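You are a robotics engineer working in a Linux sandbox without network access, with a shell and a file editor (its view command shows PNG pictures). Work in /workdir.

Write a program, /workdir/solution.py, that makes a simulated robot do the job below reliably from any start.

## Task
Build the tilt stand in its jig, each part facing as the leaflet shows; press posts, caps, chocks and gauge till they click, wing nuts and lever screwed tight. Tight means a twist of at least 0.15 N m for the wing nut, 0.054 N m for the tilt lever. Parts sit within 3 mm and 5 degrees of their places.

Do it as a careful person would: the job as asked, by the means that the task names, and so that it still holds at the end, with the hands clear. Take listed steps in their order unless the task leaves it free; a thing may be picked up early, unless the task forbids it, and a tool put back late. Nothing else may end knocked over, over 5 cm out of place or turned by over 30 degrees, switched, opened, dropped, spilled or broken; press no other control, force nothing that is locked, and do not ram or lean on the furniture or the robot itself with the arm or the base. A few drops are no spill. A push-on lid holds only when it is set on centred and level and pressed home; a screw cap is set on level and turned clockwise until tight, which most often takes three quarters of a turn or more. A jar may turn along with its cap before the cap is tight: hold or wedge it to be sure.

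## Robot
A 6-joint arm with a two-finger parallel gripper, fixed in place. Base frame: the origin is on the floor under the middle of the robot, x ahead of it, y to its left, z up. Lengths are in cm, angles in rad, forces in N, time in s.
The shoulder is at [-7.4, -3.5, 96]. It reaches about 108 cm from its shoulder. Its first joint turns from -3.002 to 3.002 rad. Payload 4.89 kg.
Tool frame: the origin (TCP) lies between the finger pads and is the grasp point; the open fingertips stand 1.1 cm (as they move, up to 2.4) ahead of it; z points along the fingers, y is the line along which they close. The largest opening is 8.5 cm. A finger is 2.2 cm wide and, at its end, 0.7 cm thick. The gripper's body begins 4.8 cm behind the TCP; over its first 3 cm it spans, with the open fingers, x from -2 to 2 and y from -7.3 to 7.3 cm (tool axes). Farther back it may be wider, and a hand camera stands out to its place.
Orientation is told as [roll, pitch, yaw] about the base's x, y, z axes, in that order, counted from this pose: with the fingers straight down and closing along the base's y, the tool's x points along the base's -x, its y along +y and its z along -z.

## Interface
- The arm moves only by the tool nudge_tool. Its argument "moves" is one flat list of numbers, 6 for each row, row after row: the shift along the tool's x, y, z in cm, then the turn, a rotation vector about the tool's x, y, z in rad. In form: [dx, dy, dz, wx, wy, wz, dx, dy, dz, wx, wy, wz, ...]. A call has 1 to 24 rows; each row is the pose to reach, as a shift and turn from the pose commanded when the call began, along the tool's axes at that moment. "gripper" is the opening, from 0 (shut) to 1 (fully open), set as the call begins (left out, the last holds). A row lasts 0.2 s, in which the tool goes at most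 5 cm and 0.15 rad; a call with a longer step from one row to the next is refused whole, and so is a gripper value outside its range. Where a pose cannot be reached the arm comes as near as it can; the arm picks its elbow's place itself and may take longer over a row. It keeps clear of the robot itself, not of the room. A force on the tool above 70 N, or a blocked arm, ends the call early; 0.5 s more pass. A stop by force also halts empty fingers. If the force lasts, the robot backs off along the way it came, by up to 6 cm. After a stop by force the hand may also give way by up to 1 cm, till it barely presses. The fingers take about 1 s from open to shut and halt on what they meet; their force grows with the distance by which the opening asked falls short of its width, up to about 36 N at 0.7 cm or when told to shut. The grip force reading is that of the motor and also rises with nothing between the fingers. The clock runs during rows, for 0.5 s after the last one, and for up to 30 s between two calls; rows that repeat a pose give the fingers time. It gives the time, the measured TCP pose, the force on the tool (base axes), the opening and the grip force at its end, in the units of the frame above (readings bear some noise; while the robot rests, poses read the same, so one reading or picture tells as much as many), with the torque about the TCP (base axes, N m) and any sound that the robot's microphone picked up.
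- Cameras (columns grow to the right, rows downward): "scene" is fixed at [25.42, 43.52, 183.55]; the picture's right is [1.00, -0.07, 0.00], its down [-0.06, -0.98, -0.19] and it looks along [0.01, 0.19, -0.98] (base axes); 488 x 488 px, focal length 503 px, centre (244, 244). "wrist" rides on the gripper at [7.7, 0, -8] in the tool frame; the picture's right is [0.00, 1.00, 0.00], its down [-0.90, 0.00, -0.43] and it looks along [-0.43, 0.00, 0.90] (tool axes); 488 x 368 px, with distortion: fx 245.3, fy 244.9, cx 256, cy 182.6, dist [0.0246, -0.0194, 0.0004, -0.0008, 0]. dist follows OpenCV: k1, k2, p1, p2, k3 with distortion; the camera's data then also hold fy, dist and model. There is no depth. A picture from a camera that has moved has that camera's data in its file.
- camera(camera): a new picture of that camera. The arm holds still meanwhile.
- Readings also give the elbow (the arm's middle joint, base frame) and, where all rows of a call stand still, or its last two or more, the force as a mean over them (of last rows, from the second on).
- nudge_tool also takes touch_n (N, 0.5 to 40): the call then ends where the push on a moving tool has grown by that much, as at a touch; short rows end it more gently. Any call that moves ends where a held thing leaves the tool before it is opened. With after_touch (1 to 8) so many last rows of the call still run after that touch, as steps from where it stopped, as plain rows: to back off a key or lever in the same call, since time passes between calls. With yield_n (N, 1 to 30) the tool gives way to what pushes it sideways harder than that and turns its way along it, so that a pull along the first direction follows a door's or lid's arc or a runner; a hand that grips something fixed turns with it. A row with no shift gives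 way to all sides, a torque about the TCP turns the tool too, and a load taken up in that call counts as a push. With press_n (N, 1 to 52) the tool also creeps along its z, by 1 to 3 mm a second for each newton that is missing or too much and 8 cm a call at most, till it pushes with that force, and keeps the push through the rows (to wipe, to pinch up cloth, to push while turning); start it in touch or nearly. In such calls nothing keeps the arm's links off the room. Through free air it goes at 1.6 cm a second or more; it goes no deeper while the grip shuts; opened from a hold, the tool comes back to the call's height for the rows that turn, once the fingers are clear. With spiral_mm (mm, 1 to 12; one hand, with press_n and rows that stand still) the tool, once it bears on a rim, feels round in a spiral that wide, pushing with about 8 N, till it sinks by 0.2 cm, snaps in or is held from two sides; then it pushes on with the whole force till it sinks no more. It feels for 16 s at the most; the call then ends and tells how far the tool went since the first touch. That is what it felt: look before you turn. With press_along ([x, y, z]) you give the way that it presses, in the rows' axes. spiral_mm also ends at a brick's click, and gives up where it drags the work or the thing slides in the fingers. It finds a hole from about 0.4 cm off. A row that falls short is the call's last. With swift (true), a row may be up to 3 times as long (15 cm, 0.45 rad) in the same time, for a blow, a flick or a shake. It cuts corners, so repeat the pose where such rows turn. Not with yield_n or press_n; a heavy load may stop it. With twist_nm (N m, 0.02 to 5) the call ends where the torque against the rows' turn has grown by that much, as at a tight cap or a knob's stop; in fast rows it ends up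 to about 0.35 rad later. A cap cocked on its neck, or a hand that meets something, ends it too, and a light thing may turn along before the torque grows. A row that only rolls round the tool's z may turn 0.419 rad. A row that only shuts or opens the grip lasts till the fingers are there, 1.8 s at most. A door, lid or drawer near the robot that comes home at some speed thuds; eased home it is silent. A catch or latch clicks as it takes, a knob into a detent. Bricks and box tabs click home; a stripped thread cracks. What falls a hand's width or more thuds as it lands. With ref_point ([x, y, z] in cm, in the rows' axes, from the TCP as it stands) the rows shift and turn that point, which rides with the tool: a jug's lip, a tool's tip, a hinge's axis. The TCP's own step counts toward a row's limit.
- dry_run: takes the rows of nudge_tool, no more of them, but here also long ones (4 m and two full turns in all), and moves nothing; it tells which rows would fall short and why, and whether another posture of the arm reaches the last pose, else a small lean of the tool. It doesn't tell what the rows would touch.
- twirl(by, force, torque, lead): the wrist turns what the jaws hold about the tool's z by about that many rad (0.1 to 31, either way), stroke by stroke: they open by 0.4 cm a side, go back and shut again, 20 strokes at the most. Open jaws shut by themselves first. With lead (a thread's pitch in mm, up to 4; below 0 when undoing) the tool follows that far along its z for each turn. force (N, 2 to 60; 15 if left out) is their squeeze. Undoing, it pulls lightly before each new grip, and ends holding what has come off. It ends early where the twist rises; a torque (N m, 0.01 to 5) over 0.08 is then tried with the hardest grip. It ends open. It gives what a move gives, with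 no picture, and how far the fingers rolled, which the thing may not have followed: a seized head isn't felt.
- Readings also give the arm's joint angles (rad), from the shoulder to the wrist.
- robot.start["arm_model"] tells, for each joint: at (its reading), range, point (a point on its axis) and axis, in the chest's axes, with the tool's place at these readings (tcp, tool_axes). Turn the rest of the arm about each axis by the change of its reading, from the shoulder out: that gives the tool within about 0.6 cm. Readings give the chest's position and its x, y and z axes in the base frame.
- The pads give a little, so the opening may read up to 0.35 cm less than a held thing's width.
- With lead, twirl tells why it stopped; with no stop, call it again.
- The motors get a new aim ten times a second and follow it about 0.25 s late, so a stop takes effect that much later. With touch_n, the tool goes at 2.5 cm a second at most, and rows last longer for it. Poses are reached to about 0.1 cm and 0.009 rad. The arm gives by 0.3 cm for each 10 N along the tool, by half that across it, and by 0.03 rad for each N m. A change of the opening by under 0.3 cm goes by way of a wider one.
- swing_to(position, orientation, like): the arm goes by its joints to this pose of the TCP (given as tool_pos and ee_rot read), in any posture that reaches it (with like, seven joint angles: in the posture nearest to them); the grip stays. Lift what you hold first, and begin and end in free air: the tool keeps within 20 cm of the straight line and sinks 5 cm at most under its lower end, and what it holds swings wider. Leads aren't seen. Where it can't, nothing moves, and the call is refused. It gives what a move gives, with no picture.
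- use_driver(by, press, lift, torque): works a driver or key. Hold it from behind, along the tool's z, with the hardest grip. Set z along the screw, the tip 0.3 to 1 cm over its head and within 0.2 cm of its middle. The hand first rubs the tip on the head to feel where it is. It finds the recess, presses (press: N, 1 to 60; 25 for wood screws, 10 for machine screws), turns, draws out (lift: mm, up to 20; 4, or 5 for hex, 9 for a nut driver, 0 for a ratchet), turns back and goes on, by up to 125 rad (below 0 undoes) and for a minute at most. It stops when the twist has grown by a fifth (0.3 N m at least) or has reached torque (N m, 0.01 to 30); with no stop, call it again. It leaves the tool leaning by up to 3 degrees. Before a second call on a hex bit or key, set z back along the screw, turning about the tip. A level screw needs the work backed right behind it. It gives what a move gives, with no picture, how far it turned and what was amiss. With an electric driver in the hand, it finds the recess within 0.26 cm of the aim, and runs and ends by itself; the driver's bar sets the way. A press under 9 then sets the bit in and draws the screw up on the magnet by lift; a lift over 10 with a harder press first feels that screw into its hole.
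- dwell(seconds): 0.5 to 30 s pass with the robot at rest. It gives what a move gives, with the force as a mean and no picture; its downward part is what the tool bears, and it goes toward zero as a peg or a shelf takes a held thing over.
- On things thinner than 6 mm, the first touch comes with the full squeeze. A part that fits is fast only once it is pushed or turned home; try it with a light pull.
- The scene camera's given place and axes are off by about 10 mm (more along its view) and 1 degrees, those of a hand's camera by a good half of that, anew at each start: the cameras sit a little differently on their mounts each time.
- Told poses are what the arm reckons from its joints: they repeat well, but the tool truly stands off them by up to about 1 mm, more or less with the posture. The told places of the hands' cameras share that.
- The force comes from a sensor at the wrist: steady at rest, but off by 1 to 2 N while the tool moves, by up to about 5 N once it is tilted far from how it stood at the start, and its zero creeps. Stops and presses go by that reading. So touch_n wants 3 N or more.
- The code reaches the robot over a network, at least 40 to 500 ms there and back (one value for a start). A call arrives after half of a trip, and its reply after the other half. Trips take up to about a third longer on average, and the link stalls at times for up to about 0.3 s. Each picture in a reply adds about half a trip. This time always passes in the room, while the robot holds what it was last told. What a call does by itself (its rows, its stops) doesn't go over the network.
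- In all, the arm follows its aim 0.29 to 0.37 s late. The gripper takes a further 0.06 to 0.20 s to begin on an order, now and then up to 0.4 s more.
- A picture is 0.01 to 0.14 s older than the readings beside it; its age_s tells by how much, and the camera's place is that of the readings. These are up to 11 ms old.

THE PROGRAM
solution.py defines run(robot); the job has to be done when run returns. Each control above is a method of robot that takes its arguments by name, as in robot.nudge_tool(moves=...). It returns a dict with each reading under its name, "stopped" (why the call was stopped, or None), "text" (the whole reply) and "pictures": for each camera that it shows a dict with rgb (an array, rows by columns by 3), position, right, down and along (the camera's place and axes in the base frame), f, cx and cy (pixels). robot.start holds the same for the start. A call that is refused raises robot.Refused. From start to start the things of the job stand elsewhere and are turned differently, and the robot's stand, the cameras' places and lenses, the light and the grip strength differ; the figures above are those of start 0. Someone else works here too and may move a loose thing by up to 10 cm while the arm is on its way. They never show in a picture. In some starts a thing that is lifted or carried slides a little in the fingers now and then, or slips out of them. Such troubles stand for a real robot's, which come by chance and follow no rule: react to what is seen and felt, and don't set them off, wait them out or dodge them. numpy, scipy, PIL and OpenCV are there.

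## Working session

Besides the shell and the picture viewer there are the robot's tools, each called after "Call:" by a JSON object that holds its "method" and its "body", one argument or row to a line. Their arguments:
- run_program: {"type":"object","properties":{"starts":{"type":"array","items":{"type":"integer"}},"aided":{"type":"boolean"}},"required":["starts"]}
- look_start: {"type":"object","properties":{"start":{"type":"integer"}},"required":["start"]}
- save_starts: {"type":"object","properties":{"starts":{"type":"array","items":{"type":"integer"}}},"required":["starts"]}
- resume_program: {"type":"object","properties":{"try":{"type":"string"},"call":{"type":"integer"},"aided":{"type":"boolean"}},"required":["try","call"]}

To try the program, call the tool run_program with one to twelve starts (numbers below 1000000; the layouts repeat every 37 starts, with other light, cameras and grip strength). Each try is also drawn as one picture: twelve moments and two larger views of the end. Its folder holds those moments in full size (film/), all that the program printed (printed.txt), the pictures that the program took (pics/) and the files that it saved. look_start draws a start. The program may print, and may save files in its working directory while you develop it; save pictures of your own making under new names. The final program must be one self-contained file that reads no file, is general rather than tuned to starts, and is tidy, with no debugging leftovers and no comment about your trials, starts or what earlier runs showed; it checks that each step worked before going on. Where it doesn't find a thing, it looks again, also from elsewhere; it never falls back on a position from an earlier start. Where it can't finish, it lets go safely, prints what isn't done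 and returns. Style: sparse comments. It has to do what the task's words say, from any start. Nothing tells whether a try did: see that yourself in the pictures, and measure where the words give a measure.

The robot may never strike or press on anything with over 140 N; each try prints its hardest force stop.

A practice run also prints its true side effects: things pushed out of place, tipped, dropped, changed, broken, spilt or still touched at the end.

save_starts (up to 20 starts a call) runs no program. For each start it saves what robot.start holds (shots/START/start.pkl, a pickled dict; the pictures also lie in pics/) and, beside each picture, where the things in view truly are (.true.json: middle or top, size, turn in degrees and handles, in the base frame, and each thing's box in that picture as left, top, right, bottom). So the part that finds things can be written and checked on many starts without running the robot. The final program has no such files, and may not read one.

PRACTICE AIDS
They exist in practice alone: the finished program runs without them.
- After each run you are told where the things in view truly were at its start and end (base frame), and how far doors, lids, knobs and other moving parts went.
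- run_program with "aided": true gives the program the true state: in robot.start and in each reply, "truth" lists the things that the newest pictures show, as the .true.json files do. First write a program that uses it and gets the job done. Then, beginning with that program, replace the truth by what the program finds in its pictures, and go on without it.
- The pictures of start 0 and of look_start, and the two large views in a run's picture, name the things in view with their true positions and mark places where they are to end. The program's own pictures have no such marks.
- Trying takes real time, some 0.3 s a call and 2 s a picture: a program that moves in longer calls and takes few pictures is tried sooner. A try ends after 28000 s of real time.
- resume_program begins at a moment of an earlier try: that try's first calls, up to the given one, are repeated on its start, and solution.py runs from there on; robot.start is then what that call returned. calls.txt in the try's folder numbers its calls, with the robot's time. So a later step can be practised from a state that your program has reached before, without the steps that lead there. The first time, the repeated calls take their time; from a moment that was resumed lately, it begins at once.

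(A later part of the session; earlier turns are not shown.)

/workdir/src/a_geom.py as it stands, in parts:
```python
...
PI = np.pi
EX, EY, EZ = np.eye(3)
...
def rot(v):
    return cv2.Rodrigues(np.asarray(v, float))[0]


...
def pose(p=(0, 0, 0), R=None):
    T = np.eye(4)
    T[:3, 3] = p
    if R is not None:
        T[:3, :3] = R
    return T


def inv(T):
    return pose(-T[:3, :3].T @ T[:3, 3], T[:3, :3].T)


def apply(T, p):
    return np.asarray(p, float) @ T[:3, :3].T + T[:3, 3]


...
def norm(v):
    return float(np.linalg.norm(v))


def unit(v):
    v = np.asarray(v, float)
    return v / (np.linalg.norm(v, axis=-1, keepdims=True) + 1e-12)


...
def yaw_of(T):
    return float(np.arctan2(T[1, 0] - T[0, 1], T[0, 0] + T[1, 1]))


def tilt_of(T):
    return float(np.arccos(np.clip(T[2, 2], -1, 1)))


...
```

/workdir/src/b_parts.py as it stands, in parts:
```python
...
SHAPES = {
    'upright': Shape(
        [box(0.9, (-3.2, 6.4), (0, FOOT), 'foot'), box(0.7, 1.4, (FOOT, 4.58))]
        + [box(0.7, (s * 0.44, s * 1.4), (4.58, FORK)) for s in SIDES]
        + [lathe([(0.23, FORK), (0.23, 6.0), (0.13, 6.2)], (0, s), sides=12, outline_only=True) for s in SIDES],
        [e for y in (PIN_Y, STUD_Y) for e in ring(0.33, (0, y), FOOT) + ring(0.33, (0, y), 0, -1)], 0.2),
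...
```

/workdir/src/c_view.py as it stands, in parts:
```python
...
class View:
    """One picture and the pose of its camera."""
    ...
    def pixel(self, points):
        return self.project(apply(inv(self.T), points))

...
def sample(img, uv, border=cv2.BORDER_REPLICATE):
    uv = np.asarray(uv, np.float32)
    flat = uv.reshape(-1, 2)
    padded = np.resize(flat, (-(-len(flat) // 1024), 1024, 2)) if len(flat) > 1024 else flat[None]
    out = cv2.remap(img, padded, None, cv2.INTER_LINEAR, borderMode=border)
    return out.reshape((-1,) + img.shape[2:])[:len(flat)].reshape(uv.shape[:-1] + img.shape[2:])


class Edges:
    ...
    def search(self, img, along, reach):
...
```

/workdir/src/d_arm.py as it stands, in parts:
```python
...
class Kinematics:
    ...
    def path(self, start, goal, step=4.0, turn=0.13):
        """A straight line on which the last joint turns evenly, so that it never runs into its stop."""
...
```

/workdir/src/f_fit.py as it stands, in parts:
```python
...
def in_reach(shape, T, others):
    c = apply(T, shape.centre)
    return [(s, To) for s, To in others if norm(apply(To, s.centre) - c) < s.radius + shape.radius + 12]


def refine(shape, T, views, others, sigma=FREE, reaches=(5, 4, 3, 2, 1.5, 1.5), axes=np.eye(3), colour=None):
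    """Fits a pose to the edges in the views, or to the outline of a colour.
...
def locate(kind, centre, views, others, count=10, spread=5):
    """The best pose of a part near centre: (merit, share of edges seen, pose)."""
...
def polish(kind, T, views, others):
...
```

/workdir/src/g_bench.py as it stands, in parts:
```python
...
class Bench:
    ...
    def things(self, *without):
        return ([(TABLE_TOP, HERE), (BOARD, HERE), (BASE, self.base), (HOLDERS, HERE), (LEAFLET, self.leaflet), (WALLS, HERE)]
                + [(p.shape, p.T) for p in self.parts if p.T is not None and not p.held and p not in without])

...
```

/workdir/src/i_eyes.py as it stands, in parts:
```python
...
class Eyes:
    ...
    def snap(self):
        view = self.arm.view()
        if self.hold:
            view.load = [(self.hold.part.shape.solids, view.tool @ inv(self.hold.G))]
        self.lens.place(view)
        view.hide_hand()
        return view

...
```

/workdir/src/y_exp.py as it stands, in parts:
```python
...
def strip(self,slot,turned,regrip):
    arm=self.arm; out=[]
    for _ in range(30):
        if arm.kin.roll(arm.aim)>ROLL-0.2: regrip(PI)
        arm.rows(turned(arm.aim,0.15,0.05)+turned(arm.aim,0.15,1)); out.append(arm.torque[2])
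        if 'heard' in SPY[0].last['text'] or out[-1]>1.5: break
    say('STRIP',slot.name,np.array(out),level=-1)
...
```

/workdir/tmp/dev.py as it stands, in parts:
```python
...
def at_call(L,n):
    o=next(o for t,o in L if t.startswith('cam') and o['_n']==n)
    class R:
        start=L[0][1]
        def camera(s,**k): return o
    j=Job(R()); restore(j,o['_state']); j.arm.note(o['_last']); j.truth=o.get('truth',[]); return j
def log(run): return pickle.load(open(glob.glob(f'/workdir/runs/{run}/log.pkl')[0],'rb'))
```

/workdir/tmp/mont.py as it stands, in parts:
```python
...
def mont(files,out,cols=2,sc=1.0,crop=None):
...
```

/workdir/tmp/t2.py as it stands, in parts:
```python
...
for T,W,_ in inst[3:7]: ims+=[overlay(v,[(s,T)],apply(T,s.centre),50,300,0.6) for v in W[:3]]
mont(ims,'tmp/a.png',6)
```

```bash
cd /workdir && cat src/j_hands.py src/k_job.py src/x_dev.py src/y_dev.py
```

```text
# ---------------------------------------------------------------- handling

ABOVE = 3.5


class Hands(Eyes):
    """Picks parts up and sets them down."""

    def pick(self, hold):
        """Takes hold of a part, after a last look at it from above; tells whether it is in the hand."""
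        arm, part = self.arm, hold.part
        away = way_out(part.T @ hold.G)
        if not self.go(shifted(part.T @ hold.G, away * ABOVE), hold.opening):
            return False
        view, others = self.snap(), self.bench.things(part)
        T = refine(part.shape, part.T, [view], others, [0.08, 0.08, 0.025, 0.004, 0.004, 0.02], (3, 2, 1.5))
        found, due = evidence(part.shape, T, [view], others)
        say('last look', untwist(inv(part.T) @ T), round(found), round(due)) #dbg
        if due > 12 and found < 0.4 * due:
            return False
        part.T = T
        tool = T @ hold.G
        arm.settle(shifted(tool, away * (ABOVE - 0.5)), 0.08)
        if arm.move(tool, step=0.5, hold=1, touch_n=5):
            arm.settle(tool, 0.05)
        x, _, z, _, pitch, _ = untwist(inv(tool) @ arm.T)
        if np.hypot(x, z) < 0.2:
            self.close_on(hold)
            say('grip', part.kind, hold.width, arm.opening, x, z, arm.force) #dbg
            if max(0.2, hold.width - 0.4) < arm.opening < hold.width + 0.2:
                hold.G = hold.G @ twist([x, 0, z, 0, pitch, 0])
                self.hold, part.held = hold, True
                if self.lift(2.5) or not self.holding():
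                    return self.still_held()
                self.hold, part.held = None, False
            arm.grip(hold.opening)
        say('pick failed', x, z, arm.force) #dbg
        self.withdraw(part)
        return False

    def close_on(self, hold):
        if hold.width > 0.8:
            self.arm.grip(hold.width - 0.2)
        self.arm.grip(0)

    def lift(self, height):
        """Lifts the held part; stops if it is caught on something."""
        return self.arm.move(shifted(self.arm.T, EZ * height), step=0.5, touch_n=15)

    def withdraw(self, part):
        """Draws the open fingers off a part until they are above it."""
        arm = self.arm
        away = way_out(arm.T)
        overlap = apply(part.T, part.shape.corners)[:, 2].max() - apply(arm.T, hand(arm.opening).corners)[:, 2].min()
        goal = shifted(arm.T, away * max(2.0, (overlap + 2) / away[2]))
        arm.aim = arm.T
        arm.move(goal, step=1.2, hold=1)
        arm.settle(goal, 0.4)

    def let_go(self):
        arm, hold = self.arm, self.hold
        hold.part.T = arm.T @ inv(hold.G)
        self.hold, hold.part.held = None, False
        arm.grip(hold.release)
        self.withdraw(hold.part)

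    def still_held(self):
        """Whether the part is in the fingers; if it has slipped out, it is looked for below."""
        if self.holding():
            return True
        arm, hold = self.arm, self.hold
        arm.wait(1.0)
        say('LOST', hold.part.kind, arm.opening, arm.T[:3, 3], level=0) #dbg
        if arm.opening > 0.2:
            hold.width = arm.opening
            self.put_back()
            return False
        below = apply(arm.T @ inv(hold.G), hold.part.shape.centre)
        self.hold, hold.part.held, hold.part.T = None, False, None
        arm.move(self.plan.raised(arm.T, max(14, arm.T[2, 3] + 5)))
        self.bench.review(self.circle(self.bench.surface(below) + EZ, 7))
        return False

    def carry(self, tool):
        there = self.go(tool)
        if not self.still_held():
            return False
        if not there:
            raise Stuck('the way is blocked')
        return True

    def feel(self, view, slack=0.04):
        """Measures in a picture how the part sits in the fingers; slack is the doubt about its height."""
        hold = self.hold
        shape, tool = hold.part.shape, view.tool
        T = tool @ inv(hold.G)
        view.free[:] = True
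        others = in_reach(shape, T, self.bench.things()) + [(fingers(view.opening), tool)]
        axes = np.c_[cross(tool[:3, 1], way_out(tool)), tool[:3, 1], way_out(tool)]
        pads = apply(hold.G, EZ * (reach_of_tips(hold.width) - 0.5))

        def fit(start, sigma):
            U = refine(shape, start, [view], others, sigma, (4, 3, 2, 1.5), axes)
            found, due = evidence(shape, U, [view], others)
            return found - 0.3 * due, found / due, U

        sag = 0.03 if hold.part.kind == 'platform' else 0.006
        best = fit(T, [0.1, 0.05, max(slack, 6 * sag), sag, 0.03, 0.006])
        moved = norm(apply(best[2], shape.centre) - apply(T, shape.centre))
        if best[1] < 0.6 or moved > 0.15:
            for drop, swing in itertools.product((0, 0.2, 0.45, 0.7, 1.0), (0, -0.15, 0.15, -0.35, 0.35)):
                other = fit(about(T, pads, np.r_[-drop * axes[:, 2], swing * axes[:, 1]]), [0.06, 0.05, max(slack, 0.1), sag, 0.1, 0.006])
                if other[0] > best[0] + 0.03 * abs(best[0]):
                    best = other
        say('feel', round(best[0]), round(best[1], 2), untwist(inv(T) @ best[2])) #dbg
        if best[1] > 0.4:
            hold.G = inv(best[2]) @ tool
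        view.load = [(shape.solids, tool @ inv(hold.G))]
        view.hide_hand()
        return best[1] > 0.4

    def set_down(self):
        """Sets the held part down at its goal, by touch."""
        arm, hold = self.arm, self.hold
        if not self.carry(shifted(hold.goal @ hold.G, EZ * 1.8)):
            return
        self.feel(self.snap())
        tool = hold.goal @ hold.G
        if not arm.kin.reaches(tool, 0.3):
            tool = shifted(arm.T, -EZ * 1.8)
        arm.settle(shifted(tool, EZ * 1.0), 0.1)
        arm.move(shifted(arm.aim, -EZ * 2.0), step=0.15, touch_n=3)
        say('set down', (arm.T - tool)[2, 3], arm.force) #dbg
        if self.still_held():
            self.let_go()

    def put_back(self):
        """Sets the held part down where it came from, or on a free spot if that was a peg."""
        hold, part = self.hold, self.hold.part
        hold.goal, hold.release = part.T, max(hold.opening, hold.width + 0.7)
        if part.kind in HOMES:
            low = min(0, apply(hold.G, hand(hold.width).corners)[:, 2].min() - 0.1)
            self.plan.spot_cost(hold, pose(-EZ * low), self.plan.free_spots(part, part.centre))
        self.set_down()


# ---------------------------------------------------------------- the job

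class Slot:
    """Where a part belongs on its host. Coming down, it first meets the host entry above that place."""

    def __init__(self, name, kind, at, entry, joint, host=None):
        self.name, self.kind, self.at, self.entry, self.joint, self.host = name, kind, pose(at), entry, joint, host
        self.part = None

    @property
    def turns(self):
        count = 12 if self.kind in ROUND + ('nut',) else 2 if self.kind in ('cap', 'chock') else 1
        return [pose(R=rz(2 * PI * k / count)) for k in range(count)]


def leaflet():
    """The slots in the order of the leaflet's steps."""
    sides = (('left', -1), ('right', 1))
    uprights = [Slot(f'{side} upright', 'upright', (s * BEARING_X, 0, BASE_TOP), 2.15, 'set') for side, s in sides]
    platform = Slot('platform', 'platform', (0, 0, BASE_TOP + AXLE), 1.0, 'set')
    return [*uprights,
            *(Slot(f'{side} washer', 'washer', (s * BEARING_X, STUD_Y, BASE_TOP + FOOT), 1.38, 'drop') for side, s in sides),
            *(Slot(f'{side} wing nut', 'nut', (s * BEARING_X, STUD_Y, BASE_TOP + FOOT + 0.3), 1.08, 'screw') for side, s in sides),
            *(Slot(f'{side} post', 'post', (s * POST_AT[0], POST_AT[1], BASE_TOP), 0.97, 'snap') for side, s in sides),
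            platform,
            *(Slot(f'{side} cap', 'cap', (0, 0, FORK), 0.6, 'snap', host) for (side, _), host in zip(sides, uprights)),
            *(Slot(f'{side} chock', 'chock', (s * 5.29, -2, DECK), 0.65, 'snap', platform) for side, s in sides),
            Slot('gauge', 'gauge', (0, -7.2, DECK), 0.68, 'snap', platform),
            Slot('lever', 'lever', (10.7, 0, 0.67), 1.06, 'screw', platform)]


# how far the hand may lean from the vertical as it fits a part
MOST_LEAN = dict(upright=0.3, washer=0.14, nut=0, post=0.3, platform=0.8, cap=0.4, chock=0.4, gauge=0.4, lever=0)
TIGHT = {'nut': 0.22, 'lever': 0.09}
PITCH, ROLL = 0.1, 2.95
# a washer is let go this far above its seat, where the fingertips still clear the foot
DROP = 0.65


class Job(Hands):
    def __init__(self, robot):
        super().__init__(robot)
        self.slots = leaflet()

    def host(self, slot):
        return (slot.host.part.shape, slot.host.part.T) if slot.host else (BASE, self.bench.base)

    def seat(self, slot):
        return self.host(slot)[1] @ slot.at

    def fetch(self, slot):
        """Gets a part for the slot into the hand, setting it upright first if need be."""
        bench, plan = self.bench, self.plan
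        goals = [shifted(self.seat(slot), EZ * DROP * (slot.joint == 'drop')) @ turn for turn in slot.turns]
        for _ in range(12):
            if not bench.loose(slot.kind):
                self.hunt(slot.kind)
            part = min(bench.loose(slot.kind), key=lambda p: tilt_of(p.T) + p.setbacks + 0.01 * norm(p.centre - goals[0][:3, 3]))
            if not self.inspect(part):
                continue
            direct = plan.for_fitting(part, goals, MOST_LEAN[slot.kind])
            hold = direct or plan.for_righting(part)
            if hold: say('plan', bool(direct), hold.width, hold.opening, hold.release, 'value', hold.value, 'slant', slant(part.T @ hold.G), slant(hold.goal @ hold.G), 'G', hold.G[:3, 3], 'to', hold.goal[:3, 3], tilt_of(hold.goal)) #dbg
            if hold is None or not self.pick(hold):
                part.setbacks += 1
            elif direct:
                return part
            else:
                self.set_down()
        raise Stuck(f'no hold on a {slot.kind}')

    def line_up(self, slot):
        """The pose at which the held part is home, from one picture of it and its host."""
        view, (shape, T) = self.snap(), self.host(slot)
        self.feel(view)
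        others = [thing for thing in self.bench.things() if thing[0] is not shape or thing[1] is not T]
        seen = refine(shape, T, [view], others, [0.1, 0.1, 0.03, 0.001, 0.001, 0.005], (4, 3, 2, 1.5))
        found, due = evidence(shape, seen, [view], others)
        say('host', untwist(inv(T) @ seen), round(found), round(due)) #dbg
        if due > 60 and found < 0.35 * due:
            raise Stuck(f'the place of the {slot.name} is not where it was')
        return seen @ inv(T) @ self.hold.goal

    def height(self, goal):
        return (self.arm.T @ inv(self.hold.G) - goal)[2, 3]

    def press(self, force, rows=5, **options):
        arm = self.arm
        arm.rows([arm.aim] * rows, press_n=force, press_along=[float(v) for v in -arm.aim[2, :3]], **options)

    def insert(self, slot):
        """Brings the held part onto its pins; tells whether it went on."""
        arm, hold = self.arm, self.hold
        entry = slot.entry - DROP * (slot.joint == 'drop')
        if slot.joint == 'screw':
            hold.goal = hold.goal @ pose(R=rz(arm.kin.roll(hold.goal @ hold.G) + ROLL))
        if not self.carry(shifted(hold.goal @ hold.G, EZ * (entry + 1.0))):
            return False
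        for attempt in range(4):
            goal, clicks = self.line_up(slot), arm.clicks
            tool = goal @ hold.G
            if self.plan.room(shifted(tool, EZ * 0.2), hold.width, self.bench.things(), 0.1) < 0 or slot.joint == 'screw' and slant(tool) > 0.07:
                say('no room', slant(tool)) #dbg
                return False
            arm.settle(shifted(tool, EZ * (entry + 0.3)))
            arm.move(shifted(arm.aim, -EZ * (entry + 0.3 + 0.4 * (slot.joint != 'drop'))), step=0.12, touch_n=4)
            height = self.height(goal)
            say('down', attempt, height, entry, arm.force, (arm.T - tool)[:2, 3]) #dbg
            if not self.still_held():
                return False
            if attempt > 1 and height > entry - 0.25:
                self.press(10, spiral_mm=2)
                say('spiral', self.height(goal), arm.force, (arm.T - tool)[:2, 3]) #dbg
            if slot.joint == 'snap':
                home = self.snap_in(slot, goal, clicks)
            elif slot.joint == 'screw':
                home = self.height(goal) < entry - 0.2 and self.screw_on(slot, goal)
            else:
                home = self.height(goal) < 0.35
            if home:
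                return True
            # if it stands on the pins higher than it should, it hangs that much lower in the fingers
            hold.G = shifted(hold.G, EZ * max(0, self.height(goal) - entry))
            if not self.lift(entry + 0.6 - self.height(goal)) and self.holding():
                return True
            if not self.still_held():
                return False
        return False

    def snap_in(self, slot, goal, clicks):
        for force in (12, 20, 28):
            if self.arm.clicks > clicks or force > 20 and self.height(goal) > slot.entry - 0.15:
                break
            self.press(force)
            say('press', force, self.height(goal), self.arm.force, self.arm.clicks - clicks) #dbg
        return self.arm.clicks > clicks

    def screw_on(self, slot, goal):
        """Starts the thread under a light push, then runs the part down stroke by stroke until it is tight."""
        arm, kin, hold = self.arm, self.arm.kin, self.hold
        lift, opening = (1.2, 2.4) if slot.kind == 'nut' else (0, hold.width + 0.8)
        idle = []

        def turned(start, angle, step, feed=PITCH):
            return [start @ pose(EZ * feed * a / (2 * PI), rz(a)) for a in np.linspace(0, angle, int(np.ceil(abs(angle) / step)) + 1)[1:]]

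        def regrip(back):
            up = arm.aim @ pose(-EZ * lift)
            rolls = turned(up, -back, 0.41, 0)
            arm.rows([arm.aim, up] + rolls + [rolls[-1] @ pose(EZ * lift)] * 2, jaw=opening)
            idle.append(arm.torque[2])
            arm.grip(0)

        def twist_now():
            readings = [arm.torque[2]]
            for _ in range(2):
                arm.wait()
                readings.append(arm.torque[2])
            say('twist', np.array(readings), np.array(idle)) #dbg
            return np.mean(readings) - np.mean(idle)

        arm.rows(turned(arm.aim, ROLL - kin.roll(arm.aim), 0.3, 0), press_n=4)
        say('started', self.height(goal), arm.force, arm.torque) #dbg
        for stroke in range(12):
            regrip(2 * ROLL)
            arm.rows(turned(arm.aim, ROLL - kin.roll(arm.aim), 0.3), twist_nm=0.5 * TIGHT[slot.kind])
            say('stroke', stroke, arm.stopped, kin.roll(arm.T), self.height(goal), arm.opening, arm.force, arm.torque) #dbg
            if arm.stopped:
                break
        for _ in range(15):
            if kin.roll(arm.aim) > ROLL - 0.1:
                regrip(PI)
            arm.rows(turned(arm.aim, 0.07, 0.03) + turned(arm.aim, 0.07, 1))
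            say('tighten', kin.roll(arm.T), arm.force, arm.torque) #dbg
            if arm.torque[2] - np.mean(idle) > TIGHT[slot.kind] and twist_now() > TIGHT[slot.kind]:
                self.experiment(slot, turned, regrip) #dbg
                return True
        return False

    def experiment(self, *a): pass #dbg
    def sits(self, slot, part):
        """Looks whether the part sits in its place, if need be from several sides."""
        seat = self.seat(slot)
        T = pose(seat[:3, 3], rz(yaw_of(part.T)))
        others, views = self.bench.things(part), [self.snap()]
        for again in (False, True):
            views += self.circle(apply(T, part.shape.centre), part.shape.radius) if again else []
            seen = refine(part.shape, T, views, others, [0.08, 0.08, 0.1, 0.005, 0.005, 0.02])
            found, due = evidence(part.shape, seen, views, others)
            say('SITS', slot.name, untwist(inv(T) @ seen), round(found), round(due), level=0) #dbg
            if found > 0.55 * due and due > 20 and norm(seen[:3, 3] - seat[:3, 3]) < 0.28:
                part.T = seen
                return True
        return False

    def fit(self, slot):
        for _ in range(6):
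            part = self.fetch(slot)
            if self.insert(slot):
                self.let_go()
                if self.sits(slot, part):
                    slot.part, part.fitted = part, True
                    return
            elif self.hold:
                self.put_back()
            part.setbacks += 1
        raise Stuck(f'the {slot.name} does not go on')

    def clear_off(self):
        try:
            if self.hold:
                self.put_back()
        except Stuck:
            self.arm.move(shifted(self.arm.T, -EZ * self.arm.T[2, 3]), step=0.3, touch_n=3)
            self.let_go()
        self.arm.move(self.plan.raised(self.arm.T, 28))

    def run(self):
        try:
            self.find_jig()
            for slot in self.slots:
                self.fit(slot)
        except (Stuck, self.arm.robot.Refused) as reason:
            print(f'Stopped: {reason}. Not done:', ', '.join(slot.name for slot in self.slots if slot.part is None))
        self.clear_off()


def run(robot):
    Job(robot).run()


import pickle,time,json,traceback
LOG=[]; NOTES=[]; SPY=[]
class Spy:
    def __init__(s,r): s.r=r; s.start=r.start; s.Refused=r.Refused; s.last=r.start; LOG.append(('start',r.start)); s.tag=''; s.n=0; SPY.append(s); s.t0=time.time()
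    def __getattr__(s,name):
        def f(**kw):
            o=getattr(s.r,name)(**kw); s.n+=1
            if name=='camera': LOG.append(('cam:'+s.tag,dict(o,_last=s.last,_n=s.n,_state=state())))
            else:
                LOG.append((name,dict(o,_kw=kw,_n=s.n)))
                if 'tool_pos' in o: s.last=o
                ex=[l for l in o['text'].split('\n') if not l.startswith(KNOWN)]
                if ex: say('   >',' | '.join(ex)[:200],level=2)
            return o
        return f
JOB=[]
def state():
    j=JOB[0]; h=j.hold
    return dict(frame=j.arm.frame,lens=dict(j.lens.__dict__),leaflet=j.bench.leaflet,parts=[(p.T,p.held,p.fitted) for p in j.bench.parts],
        slots=[j.bench.parts.index(s.part) if s.part else None for s in j.slots],
        hold=h and (j.bench.parts.index(h.part),h.G,h.width,h.opening,h.goal,h.release))
def restore(j,s):
    j.arm.reframe(inv(j.arm.frame)@s['frame']); j.lens.__dict__=dict(s['lens']); j.bench.leaflet=s['leaflet']
    for p,q in zip(j.bench.parts,s['parts']): p.T,p.held,p.fitted=q
    for p,q in zip(j.slots,s['slots']): p.part=None if q is None else j.bench.parts[q]
    j.hold=None
    if s['hold']:
        i,G,w,o,g,r=s['hold']; j.hold=Hold(j.bench.parts[i],G,w,o); j.hold.goal,j.hold.release=g,r
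def fmt(x):
    if isinstance(x,np.ndarray): return '['+' '.join(fmt(v) for v in x)+']'
    return f'{x:.3f}'.rstrip('0').rstrip('.') if isinstance(x,(float,np.floating)) else str(x)
def say(*a,level=1):
    s=SPY[0]; line=f"{s.n} t{s.last['clock']:.0f} "+' '.join(map(fmt,a)); NOTES.append(line)
    if level<0: print(line)
def save_log():
    open('notes.txt','w').write('\n'.join(NOTES)+'\n'); pickle.dump(LOG,open('log.pkl','wb'))
def jig_from_truth(T):
    b=[t for t in T if t['name']=='stand base']
    if b: return pose(np.r_[b[0]['centre'][:2],75.8],rz(np.radians(b[0]['yaw'])))
    ps=[t for t in T if t['name']=='rest post']; R=rz(np.radians(ps[0]['yaw']))
    p=min(ps,key=lambda t:(R.T@t['centre'])[0]); o=np.array(p['centre'])-R@[16,-9,0]; o[2]=75.8
    return pose(o,R)
KNOWN=('clock','tool_pos','ee_rot','force','torque','opening','gripper_force','joint angles','elbow','joints allow','chest','mean force')
STARTS={0: [25.42, 43.52, 183.55], 1: [61.1, 7.16, 180.13], 2: [37.68, 33.55, 174.91], 3: [48.16, -10.79, 173.64], 4: [54.16, 0.99, 175.34], 5: [29.54, 29.41, 173.93], 6: [34.71, 23.85, 181.24], 7: [65.46, -1.87, 178.93], 8: [52.13, 7.82, 181.88], 9: [45.47, -0.57, 181.45], 10: [65.34, 10.44, 179.38], 11: [10.59, 45.78, 178.92], 12: [60.97, 5.87, 176.96], 13: [27.67, 41.36, 181.02], 14: [49.04, 31.56, 173.81], 15: [40.52, 29.07, 176.96], 16: [69.29, -3.85, 179.52], 17: [44.28, 24.41, 180.4], 18: [31.37, 51.72, 180.39], 19: [51.24, 29.62, 177.86], 20: [41.59, 13.61, 177.04], 21: [80.59, -29.85, 165.62], 22: [32.9, 19.11, 176.7], 23: [45.48, 44.36, 178.17], 24: [42.67, 18.07, 175.82], 25: [36.21, 21.32, 177.61], 26: [0.79, 44.82, 175.54], 27: [5.46, 30.88, 157.49], 28: [46.36, 13.74, 179.47], 29: [46.44, 21.98, 183.2], 30: [19.19, 28.93, 180.53], 31: [55.08, 46.46, 175.74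], 32: [24.85, 36.32, 183.31], 33: [22.41, 9.08, 175.8], 34: [63.12, -26.44, 207.06], 35: [37.96, 27.91, 177.57], 36: [24.23, 23.19, 176.07], 37: [35.31, 46.3, 181.39], 38: [89.6, -24.43, 163.02], 39: [15.86, 15.13, 204.92]}
def start_no(robot):
    p=robot.start['pictures']['scene']['position']; return next((s for s,q in STARTS.items() if norm(np.subtract(p,q))<0.02),None)
def run(robot):
    robot=Spy(robot); job=Job(robot); JOB.append(job)
    try: job.run()
    except Exception: NOTES.append(traceback.format_exc()); print(NOTES[-1][-400:])
    finally: print('cpu',round(time.process_time()),'real',round(time.time()-robot.t0)); save_log()
```

```bash
cd /workdir && cat tmp/dev.py tmp/ed.py tmp/n.sh tmp/stat.py src/y_exp.py; ls runs; nproc; free -g
```

```text
import sys,pickle,glob,json,time
sys.path.insert(0,'/workdir/tmp')
from mont import mont
for f in sorted(glob.glob('/workdir/src/[a-w]_*.py')): exec(compile(open(f).read(),f,'exec'))
np.set_printoptions(precision=3,suppress=True,linewidth=170)
def load_log(run):
    L=pickle.load(open(glob.glob(f'/workdir/runs/{run}*/log.pkl')[0],'rb'))
    return [(t[4:],o) for t,o in L if t.startswith('cam:')],L
def overlay(view,items,centre=None,r=50,size=440,gamma=0.7,flip=True):
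    if centre is None: x0,y0,w,h=0,0,view.w,view.h
    else:
        c=view.pixel(np.array(centre,float)); x0,y0,w,h=int(c[0])-r,int(c[1])-r,2*r,2*r
    k=size/w
    M=np.array([[k,0,-(x0-0.5)*k-0.5],[0,k,-(y0-0.5)*k-0.5]])
    im=cv2.warpAffine((255*(view.img[...,::-1]/255.)**gamma).astype(np.uint8),M,(size,int(h*k)),flags=cv2.INTER_CUBIC)
    for it in items:
        e=Edges(view,it[0],it[1],0,others=it[2] if len(it)>2 else ())
        for q,o in zip(e.uv,e.outline):
            q=M@np.r_[q,1]; cv2.circle(im,(int(q[0]*16),int(q[1]*16)),14,(0,255,0) if o else (255,255,0),-1,cv2.LINE_AA,4)
    return im[::-1,::-1].copy() if flip else im
def tool_of(o): return pose(o['tool_pos'],Rotation.from_euler('xyz',o['ee_rot']).as_matrix()@DOWN)
def jig_from_truth(T):
    b=[t for t in T if t['name']=='stand base']
    if b: return pose(np.r_[b[0]['centre'][:2],75.8],rz(np.radians(b[0]['yaw'])))
    ps=[t for t in T if t['name']=='rest post']; R=rz(np.radians(ps[0]['yaw']))
    p=min(ps,key=lambda t:(R.T@t['centre'])[0]); o=np.array(p['centre'])-R@[16,-9,0]; o[2]=75.8
    return pose(o,R)
def wview(o,J):
    v=View(o['pictures']['wrist'],J); v.tool=inv(J)@tool_of(o['_last']); v.opening=o['_last']['opening']; return v
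def calibrated(r):
    C,L=load_log(r); st=L[0][1]; v=View(st['pictures']['scene'])
    sc,J=spot_board([v],[v.eye+v.T[:3,2]*d for d in range(80,141,4)],np.arange(0,2*PI,PI/45),36)
    V=[wview(o,J) for t,o in C if t=='survey']; lens=Lens()
    for v in V: v.hide_hand(20)
    sc2,D0=spot_board(V,[EZ*z for z in np.arange(-8,8.1,0.7)],np.arange(-0.1,0.11,0.02),7)
    D,f=lens.calibrate(V,D0); J=level(J@D); lens.offset=level(D)[:3,:3].T@lens.offset
    E=inv(jig_from_truth(st['truth']))@J
    print(r,round(sc2,2),untwist(inv(D0)@D)[:3],untwist(E),round(f,2),lens.shift,round(lens.zoom,4),'slack',lens.slacks.std(0)*[1,1,1,1e3,1e3,1e3])
    out=[]
    for t,o in C:
        if 'wrist' in o['pictures']: v=wview(o,J); lens.place(v); v.hide_hand(); v.tag=t; out.append(v)
    return J,lens,out,C,L
def truth_list(L,J):
    seen={}
    for _,o in L:
        for t in o.get('truth',[]):
            c=apply(inv(J),t['centre']); n=t['name'].split()[-1]
            if n in SHAPES and not any(k==n and norm(c-d)<1 for k,d,_ in seen.values()): seen[len(seen)]=(n,c,t.get('tilt',0))
    return list(seen.values())
def compare(b,tr):
    out=[]
    for n,c,tl in tr:
        P=[p for p in b.parts if p.kind==n and p.T is not None and norm(p.centre-c)<2]
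        if not P: out.append(f"MISS {n}{c.round(1)}t{tl} sus{min([norm((s-c)[:2]) for s in b.suspects]+[99]):.1f}"); continue
        p=P[0]; t=min((abs(np.degrees(np.arccos(np.clip((p.T[:3,:3]@R)[2,2],-1,1)))-tl) for R in LOOKALIKE[n]))
        if norm(p.centre-c)>0.3 or t>6: out.append(f"{n} d{norm(p.centre-c):.2f} dt{t:.0f}")
    out+=[f"FALSE {p.kind}{p.centre.round(1)}" for p in b.parts if p.T is not None and not any(n==p.kind and norm(p.centre-c)<2 for n,c,_ in tr)]
    return out
class Replay:
    class Refused(Exception): pass
    def __init__(s,run):
        s.L=pickle.load(open(glob.glob(f'/workdir/runs/{run}/log.pkl')[0],'rb')); s.start=s.L[0][1]; s.i=1
    def __getattr__(s,name):
        def f(**kw):
            t,o=s.L[s.i]; s.i+=1
            assert (name=='camera')==t.startswith('cam:'),(name,t,s.i)
            return o
        return f
import os
def surveyed(run,fresh=False):
    R=Replay(run); f=f'/workdir/tmp/cal_{run}.pkl'; e=Eyes(R)
    if fresh or not os.path.exists(f):
        e.find_jig(); pickle.dump((e.arm.frame,e.lens.__dict__,e.bench.leaflet),open(f,'wb'))
    else:
        J,e.lens.__dict__,e.bench.leaflet=pickle.load(open(f,'rb')); e.arm.reframe(J)
    V=[]
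    for t,o in R.L:
        if t.startswith('cam:') and 'wrist' in o['pictures']:
            v=wview(o,e.arm.frame); e.lens.place(v,e.lens.slacks[len(V)] if len(V)<len(e.lens.slacks) else np.zeros(6)); v.hide_hand(); v.tag=t[4:]; v.n=o['_n']; V.append(v)
    return e,V,R.L
RUNS=['012_start%d'%s for s in (2,4,7,8,14,18,19,20,23,26,29,32)]
_x=open('/workdir/src/x_dev.py').read(); exec(_x[_x.index('def restore'):_x.index('def say')])
def show(*a,level=1):
    if level<2: print('   ',*map(fmt,a))
def at_call(L,n):
    o=next(o for t,o in L if t.startswith('cam') and o['_n']==n)
    class R:
        start=L[0][1]
        def camera(s,**k): return o
    j=Job(R()); restore(j,o['_state']); j.arm.note(o['_last']); j.truth=o.get('truth',[]); return j
def log(run): return pickle.load(open(glob.glob(f'/workdir/runs/{run}/log.pkl')[0],'rb'))
def sub(f,a,b):
    s=open('/workdir/src/'+f).read(); assert a in s,(f,a); open('/workdir/src/'+f,'w').write(s.replace(a,b))
def between(f,a,b,new):
    s=open('/workdir/src/'+f).read(); i=s.index(a); j=s.index(b,i) if b else len(s); open('/workdir/src/'+f,'w').write(s[:i]+new+s[j:])
#!/bin/bash
# n.sh run [from] [to]
grep -v -e "spot \[" -e "> stopped in row .*: the force on the tool changed" /workdir/runs/$1/notes.txt | sed 's/; the commanded pose.*//; s/| stopped in row.*//' | awk -v a=${2:-0} -v b=${3:-99999} '$1>=a && $1<=b' | cut -c1-${W:-150}
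import sys,glob,re,numpy as np,collections
np.set_printoptions(precision=3,suppress=True,linewidth=170)
D=collections.defaultdict(list)
for f in sorted(sum((glob.glob(f'/workdir/runs/{a}*/notes.txt') for a in sys.argv[1:]),[])):
    down=None
    for l in open(f):
        m=re.search(r' down \d (\S+)',l)
        if m: down=float(m[1])
        m=re.search(r' (press \d+|stroke \d+ \w+ \S+) (\S+)',l)
        if m: down=float(m[2])
        m=re.search(r'SITS (.*) \[(.*)\] (\d+) (\d+)',l)
        if m: D[m[1]].append([*map(float,m[2].split()[:5]),int(m[3])/max(1,int(m[4])),down])
for k,v in D.items(): v=np.array(v); print(f'{k:15}',len(v),np.median(v,0),v.std(0)[:3],'minshare',v[:,5].min().round(2))
def washer_test(job,order):
    arm=job.arm; job.find_jig(); part=job.fetch(job.slots[2]); job.put_back()
    for v in order:
        if not job.inspect(part):
            job.hunt('washer'); say('lost it',level=-1); return
        x,y,z=part.T[:3,3]
        tool=arm.kin.with_roll(np.array([x,y,z+reach_of_tips(2.5)]),-EZ,0)
        job.go(shifted(tool,EZ*1.5),2.5); arm.settle(shifted(tool,EZ*0.6)); arm.move(shifted(tool,-EZ*0.5),step=0.1,touch_n=3)
        z0=arm.T[2,3]-tool[2,3]
        if v=='a': arm.grip(1.6)
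        if v=='b': arm.grip(1.4)
        if v=='c': arm.rows([shifted(arm.aim,-EZ*0.2)]*2); arm.grip(1.5)
        if v=='d': arm.rows([arm.aim]*3,press_n=10); arm.rows([arm.aim]*6,press_n=10,jaw=0)
        if v=='e': arm.grip(1.6); arm.grip(0)
        if v=='f': arm.grip(0)
        if v=='g': arm.grip(1.7); arm.grip(1.35); arm.grip(1.0)
        r=(arm.opening,SPY[0].last['gripper_force'],arm.force[2],arm.T[2,3]-tool[2,3])
        arm.move(shifted(arm.aim,EZ*2),step=1,hold=2); o=arm.opening; job.snap()
        if v in 'ab' and o>1: arm.grip(0); o=(o,arm.opening)
        say('VARIANT',v,z0,*r,'lifted',o,level=-1)
        arm.move(shifted(tool,EZ*0.15),step=1,hold=1); arm.grip(2.6); arm.move(shifted(tool,EZ*4))
def strip(self,slot,turned,regrip):
    arm=self.arm; out=[]
    for _ in range(30):
        if arm.kin.roll(arm.aim)>ROLL-0.2: regrip(PI)
        arm.rows(turned(arm.aim,0.15,0.05)+turned(arm.aim,0.15,1)); out.append(arm.torque[2])
        if 'heard' in SPY[0].last['text'] or out[-1]>1.5: break
    say('STRIP',slot.name,np.array(out),level=-1)
def run(robot):
    robot=Spy(robot); job=Job(robot); JOB.append(job); n=start_no(robot)
    try:
        if n==5: washer_test(job,'abcegdf')
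        elif n==17: washer_test(job,'cgeabfd')
        else:
            job.slots=job.slots[:6] if n in (4,30) else job.slots[:2]+job.slots[6:]
            if n in (4,3,23): Job.experiment=strip
            job.run()
    except Exception: NOTES.append(traceback.format_exc()); print(NOTES[-1][-400:])
    finally: print('cpu',round(time.process_time()),'real',round(time.time()-robot.t0)); save_log()
002_start1
004_start13
005_start13
006_start13
007_start13
008_start11
009_start11
010_start11
011_start0
011_start10
011_start15
011_start16
011_start33
011_start34
012_start14
012_start18
012_start19
012_start2
012_start20
012_start23
012_start26
012_start29
012_start32
012_start4
012_start7
012_start8
013_start11
013_start14
013_start19
013_start29
014_start0
014_start10
014_start14
014_start17
014_start18
014_start23
014_start3
014_start30
014_start33
014_start4
014_start5
014_start7
2
               total        used        free      shared  buff/cache   available
Mem:               3           0           3           0           0           3
Swap:              0           0           0
```

View /workdir/start0/pics/000_scene.png

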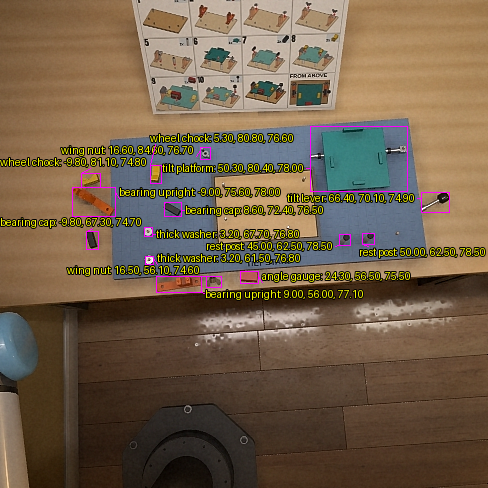

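```bash
cd /workdir && cat > tmp/t.py <<'E'
exec(open('/workdir/tmp/dev.py').read())
import re
for run in sorted(os.listdir('runs')):
    if not run.startswith(('013','014')): continue
    for l in open(f'runs/{run}/notes.txt'):
        if re.search('inspect (cap|gauge)',l): print(run,l.strip()[:120])
L=log('014_start3'); j=at_call(L,168)
for t in j.truth: print(t)
E
python3 tmp/t.py; cat tmp/mont.py
```

```text
014_start0 190 t290 inspect cap 107 0.89 0.172 [-20.405 0.925 0.674] 0
014_start0 217 t328 inspect cap 100 0.83 0.501 [-38.802 -4.178 -1.126] 0
014_start0 327 t486 inspect gauge 97 0.84 0 [-4.719 -15.006 -0.335] 0
014_start10 179 t295 inspect cap 104 0.9 0.456 [1.196 13.199 0.677] 0
014_start10 208 t338 inspect cap 106 0.92 0.549 [-28.383 11.321 0.611] 0.015
014_start10 332 t531 inspect gauge 131 0.86 1 [-2.587 -11.599 1.464] 0
014_start14 231 t354 inspect cap 108 0.86 0.534 [-23.189 9.11 0.678] 0
014_start14 259 t393 inspect cap 89 0.78 0.619 [-12.474 -14.764 -0.192] 0.66
014_start14 283 t436 inspect cap 110 0.9 0.169 [-18.081 -10.035 0.619] 0.015
014_start14 365 t558 inspect gauge 97 0.89 0.891 [-38.485 -10.848 -0.381] 0.016
014_start18 204 t314 inspect cap 109 0.88 0.524 [-11.796 14.712 0.682] 0
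014_start18 230 t350 inspect cap 108 0.88 0.574 [-19.484 15.216 0.681] 0
014_start18 338 t500 inspect gauge 142 0.84 0.709 [-3.488 16.011 1.47] 0
014_start23 177 t276 inspect cap 124 0.91 0.043 [-21.107 -3.894 0.68] 0
014_start23 207 t319 inspect cap 113 0.9 0.266 [-15.085 13.191 0.679] 0
014_start23 283 t436 inspect gauge 83 0.79 0.693 [-39.07 1.438 0.09] 1.571
014_start23 309 t475 inspect gauge 147 0.87 0.888 [-30.025 1.997 1.473] 0
014_start3 168 t278 inspect cap 92 0.84 0.382 [-2.509 -13.36 0.586] 1.581
014_start3 235 t412 inspect cap 104 0.85 0.224 [-20.192 7.037 0.621] 1.627
014_start3 259 t453 inspect cap 93 0.77 0.144 [-22.462 6.195 0.676] 1.571
014_start3 270 t470 inspect cap 97 0.88 0.045 [-22.447 6.204 0.609] 1.603
014_start3 289 t502 inspect cap 90 0.76 0.813 [-22.204 6.074 0.677] 3.141
014_start3 314 t542 inspect cap 86 0.92 0.539 [-21.958 5.988 1.677] 1.575
014_start3 333 t574 inspect cap 80 0.88 0.24 [-22.01 6.032 0.545] 1.56
014_start3 344 t591 inspect cap 104 0.89 0.02 [-2.438 -13.344 0.572] 0.02
014_start3 372 t635 inspect cap 92 0.89 0.04 [-22.032 6.032 0.572] 0.027
014_start3 380 t645 inspect cap -15 0.22 0
014_start3 386 t653 inspect cap 89 0.86 0.529 [-15.476 13.265 0.578] 0.012
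014_start3 473 t788 inspect gauge 116 0.87 1 [-33.997 14.105 1.361] 0.016
014_start33 163 t279 inspect cap 108 0.92 0.502 [-14.385 -2.486 0.677] 0
014_start33 186 t321 inspect cap 95 0.87 0.24 [1.623 11.22 0.676] 0
014_start33 292 t492 inspect gauge 135 0.81 0.1 [-37.894 -11.17 -0.81] 1.57
014_start33 306 t513 inspect gauge 132 0.8 0.094 [-37.897 -11.177 -0.807] 1.57
014_start33 317 t530 inspect gauge 133 0.79 0.162 [-37.9 -11.156 -0.809] 1.57
014_start33 329 t550 inspect gauge 130 0.8 0.276 [-37.901 -11.168 -0.808] 1.572
014_start33 353 t590 inspect gauge 141 0.84 1 [-30.007 1.995 1.466] 0
014_start7 196 t302 inspect cap 92 0.72 0.394 [-23.45 -16.756 -1.056] 3.074
014_start7 222 t343 inspect cap 103 0.81 0.16 [-39.504 -5.699 -1.124] 0
014_start7 250 t383 inspect cap 87 0.87 0.442 [-18.024 -9.965 1.788] 1.571
014_start7 327 t500 inspect gauge 150 0.86 0.709 [-32.221 14.594 1.464] 0
{'name': 'bearing upright', 'centre': [65.9, 30.4, 79.8], 'size': [1.8, 9.6, 6.2], 'yaw': -45.0, 'tilt': 0, 'foot_top_z': [76.7, 82.9]}
{'name': 'thick washer', 'centre': [45.8, 34.2, 76.8], 'size': [1.8, 1.8, 0.3], 'yaw': -45.0, 'tilt': 0, 'foot_top_z': [76.7, 77.0]}
{'name': 'bearing upright', 'centre': [78.5, 17.9, 79.8], 'size': [1.8, 9.6, 6.2], 'yaw': -45.0, 'tilt': 0, 'foot_top_z': [76.7, 82.9]}
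{'name': 'thick washer', 'centre': [50.1, 38.5, 76.8], 'size': [1.8, 1.8, 0.3], 'yaw': -45.0, 'tilt': 0, 'foot_top_z': [76.7, 77.0]}
{'name': 'tilt platform', 'centre': [70.6, 21.3, 82.5], 'size': [21.2, 13.6, 3.0], 'yaw': -45.0, 'tilt': 0, 'foot_top_z': [81.0, 84.0]}
{'name': 'wing nut', 'centre': [69.2, 40.3, 76.7], 'size': [3.2, 1.4, 1.9], 'yaw': -30.0, 'tilt': 0, 'foot_top_z': [75.8, 77.7]}
{'name': 'rest post', 'centre': [64.2, 22.5, 79.4], 'size': [1.3, 1.3, 5.4], 'yaw': -136.0, 'tilt': 0, 'foot_top_z': [76.7, 82.1]}
{'name': 'wing nut', 'centre': [35.9, 35.5, 74.9], 'size': [3.2, 1.4, 1.9], 'yaw': -169.0, 'tilt': 0, 'foot_top_z': [74.0, 75.9]}
{'name': 'rest post', 'centre': [70.6, 16.2, 79.4], 'size': [1.3, 1.3, 5.4], 'yaw': -48.0, 'tilt': 0, 'foot_top_z': [76.7, 82.1]}
{'name': 'bearing cap', 'centre': [61.7, 42.2, 76.5], 'size': [1.4, 3.6, 1.4], 'yaw': -64.0, 'tilt': 0, 'foot_top_z': [75.8, 77.2]}
{'name': 'wheel chock', 'centre': [84.4, 29.8, 76.6], 'size': [1.6, 3.5, 1.7], 'yaw': 139.0, 'tilt': 0, 'foot_top_z': [75.8, 77.5]}
{'name': 'bearing cap', 'centre': [59.8, 15.3, 76.5], 'size': [1.4, 3.6, 1.4], 'yaw': -67.0, 'tilt': 0, 'foot_top_z': [75.8, 77.2]}
{'name': 'wheel chock', 'centre': [36.5, 42.4, 74.8], 'size': [1.6, 3.5, 1.7], 'yaw': -102.0, 'tilt': 0, 'foot_top_z': [74.0, 75.7]}
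{'name': 'angle gauge', 'centre': [56.9, 56.8, 77.3], 'size': [3.8, 2.0, 3.0], 'yaw': 27.0, 'tilt': 0, 'foot_top_z': [75.8, 78.8]}
{'name': 'tilt lever', 'centre': [81.5, 7.9, 79.2], 'size': [2.3, 2.3, 6.8], 'yaw': 130.0, 'tilt': 0, 'foot_top_z': [75.8, 82.6]}
{'name': 'stand base', 'centre': [71.1, 23.0, 77.3], 'size': [21.4, 15.0, 3.0], 'yaw': -45.0, 'tilt': 0, 'foot_top_z': [75.8, 78.8]}
import sys,cv2,numpy as np
def mont(files,out,cols=2,sc=1.0,crop=None):
    ims=[]
    for f in files:
        im=cv2.imread(f) if isinstance(f,str) else f
        if crop: im=im[crop[1]:crop[3],crop[0]:crop[2]]
        ims.append(cv2.resize(im,None,fx=sc,fy=sc,interpolation=cv2.INTER_CUBIC))
    h=max(i.shape[0] for i in ims); w=max(i.shape[1] for i in ims)
    ims=[cv2.copyMakeBorder(i,0,h-i.shape[0],0,w-i.shape[1],0) for i in ims]
    while len(ims)%cols: ims.append(np.zeros_like(ims[0]))
    cv2.imwrite(out,np.vstack([np.hstack(ims[i:i+cols]) for i in range(0,len(ims),cols)]))
if __name__=='__main__':
    mont(sys.argv[4:],sys.argv[1],int(sys.argv[2]),float(sys.argv[3]))
```

```bash
cd /workdir && cat > tmp/mk_face.py <<'E'
exec(open('/workdir/tmp/dev.py').read())
import re
DATA=[]
for run in sorted(os.listdir('runs')):
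    if not run.startswith(tuple(sys.argv[1:])) or not os.path.exists(f'runs/{run}/notes.txt'): continue
    items=[(int(l.split()[0]),m[1],np.array(m[2].split(),float)) for l in open(f'runs/{run}/notes.txt') if (m:=re.search(r'inspect (cap|gauge).*?\[(.*?)\]',l))]
    if not items: continue
    L=log(run); cams=[o['_n'] for t,o in L if t.startswith('cam')]
    for n,kind,c in items:
        ns=[k for k in cams if n-8<k<=n][-3:]
        js=[at_call(L,k) for k in ns]; V=[j.snap() for j in js]; j=js[-1]
        part=min((p for p in j.bench.parts if p.kind==kind and p.T is not None),key=lambda p:norm(p.centre-c))
        others=in_reach(part.shape,part.T,j.bench.things(part))
        best=polish(kind,refine(part.shape,part.T,V,others,reaches=(5,3)),V,others)
        if best[1]<0.72: best=max(best,locate(kind,part.centre,V,others),key=lambda r:r[0])
        tr=[t for jj in js for t in jj.truth if t['name'].endswith(kind)]
        if not tr: continue
        t=min(tr,key=lambda t:norm(apply(inv(j.arm.frame),t['centre'])-c))
        pics=[(v.img.astype(np.uint8),v.T,v.f,v.c,v.dist,v.free,v.tint) for v in V]
        names={id(s):k for k,s in SHAPES.items()}
        DATA.append(dict(run=run,n=n,kind=kind,T=best[2],pics=pics,tilt=t['tilt'],yaw=t['yaw']-np.degrees(yaw_of(j.arm.frame)),others=[(names.get(id(s)) or next(k for k,v in globals().items() if v is s),T) for s,T in others]))
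        print(run,n,kind,t['tilt'],round(DATA[-1]['yaw']),round(np.degrees(tilt_of(best[2]))),round(np.degrees(yaw_of(best[2]))),round(best[1],2))
pickle.dump(DATA,open('tmp/face_%s.pkl'%sys.argv[1],'wb'))
E
cat >> tmp/dev.py <<'E'
def face_data(*names):
    out=[]
    for nm in names:
        for d in pickle.load(open(f'/workdir/tmp/face_{nm}.pkl','rb')):
            V=[]
            for img,T,f,c,dist,free,tint in d['pics']:
                v=View(dict(rgb=img,right=T[:3,0],down=T[:3,1],along=T[:3,2],position=T[:3,3],f=f[0],fy=f[1],cx=c[0]+.5,cy=c[1]+.5,dist=dist)); v.free=free; v.tint=tint; V.append(v)
            d['V']=V; d['others']=[(SHAPES[k] if k in SHAPES else globals()[k],T) for k,T in d['others']]; out.append(d)
    return out
E
time python3 tmp/mk_face.py 014
```

```text
014_start0 190 cap 0 -124 0 56 0.89
014_start0 217 cap 0 -165 0 14 0.83
014_start0 327 gauge 0 172 0 -8 0.84
014_start10 179 cap 0 -81 0 99 0.9
014_start10 208 cap 0 60 1 -120 0.92
014_start10 332 gauge 0 104 0 104 0.86
014_start14 231 cap 0 -112 0 68 0.86
014_start14 259 cap 38 -178 38 -178 0.78
014_start14 283 cap 0 -22 1 -22 0.9
014_start14 365 gauge 0 64 1 64 0.89
014_start18 204 cap 0 -4 0 -4 0.88
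014_start18 230 cap 0 167 0 167 0.88
014_start18 338 gauge 0 160 0 160 0.84
014_start23 177 cap 0 108 0 -72 0.91
014_start23 207 cap 0 -33 0 -33 0.9
014_start23 283 gauge 90 -141 90 22 0.79
014_start23 309 gauge 0 -135 0 -136 0.87
014_start3 168 cap 0 -22 1 159 0.84
014_start3 235 cap 0 -19 3 -19 0.85
014_start3 259 cap 90 157 0 157 0.77
014_start3 270 cap 90 157 88 157 0.88
014_start3 289 cap 180 -23 0 157 0.76
014_start3 314 cap 90 -68 90 112 0.92
014_start3 333 cap 0 157 1 -22 0.88
014_start3 344 cap 0 -22 89 -22 0.89
014_start3 372 cap 0 157 89 157 0.89
014_start3 386 cap 0 154 1 154 0.86
014_start3 473 gauge 0 72 1 72 0.87
014_start33 163 cap 0 -32 0 148 0.92
014_start33 186 cap 0 60 0 60 0.87
014_start33 292 gauge 90 -49 90 131 0.81
014_start33 306 gauge 90 -49 90 131 0.8
014_start33 317 gauge 90 -49 90 130 0.79
014_start33 329 gauge 90 -49 90 130 0.8
014_start33 353 gauge 0 0 0 0 0.84
014_start7 196 cap 180 83 4 83 0.72
014_start7 222 cap 0 194 0 14 0.81
014_start7 250 cap 90 178 90 178 0.87
014_start7 327 gauge 0 127 0 127 0.86
real	0m5.778s
user	0m5.522s
sys	0m0.453s
```

```bash
cd /workdir && cat > tmp/t.py <<'E'
exec(open('/workdir/tmp/dev.py').read())
D=[d for d in face_data('014') if d['kind']=='cap']
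rows=[]
for d in D:
    c=SHAPES['cap'].centre; T=d['T']
    # faces sorted: top first
    tiles=[]
    for k in range(4):
        U=T@pose(c,rot(EY*k*PI/2))
        for v in d['V']:
            n=U[:3,2]; fr=unit(v.eye-apply(U,[0,0,.69]))@n
            if fr>0.15:
                g=np.stack(np.meshgrid(np.linspace(-.9,.9,36),np.linspace(-2,2,80),[.69]),-1)[:,:,0]
                im=sample(v.img,v.pixel(apply(U,g)))
                im=(255*np.clip(im/ (2.2*np.median(im[10:70,8:28])+1),0,1)**0.8).astype(np.uint8)[...,::-1].copy()
                im=np.vstack([im,np.zeros((12,36,3),np.uint8)])
                cv2.putText(im,f'{k} {fr*10:.0f}',(0,90),0,0.35,(0,255,255))
                tiles.append((-round(n[2],1),k,im))
    tiles=[t[2] for t in sorted(tiles,key=lambda t:t[:2])]
    lab=np.zeros((92,50,3),np.uint8); cv2.putText(lab,d['run'][9:]+':'+str(d['n']),(0,30),0,0.35,(255,255,255)); cv2.putText(lab,str(d['tilt']),(0,50),0,0.4,(255,255,255))
    rows.append(np.hstack([lab]+tiles))
mont(rows,'tmp/a.png',4,1.4)
E
python3 tmp/t.py
```

```text
(no output)
```

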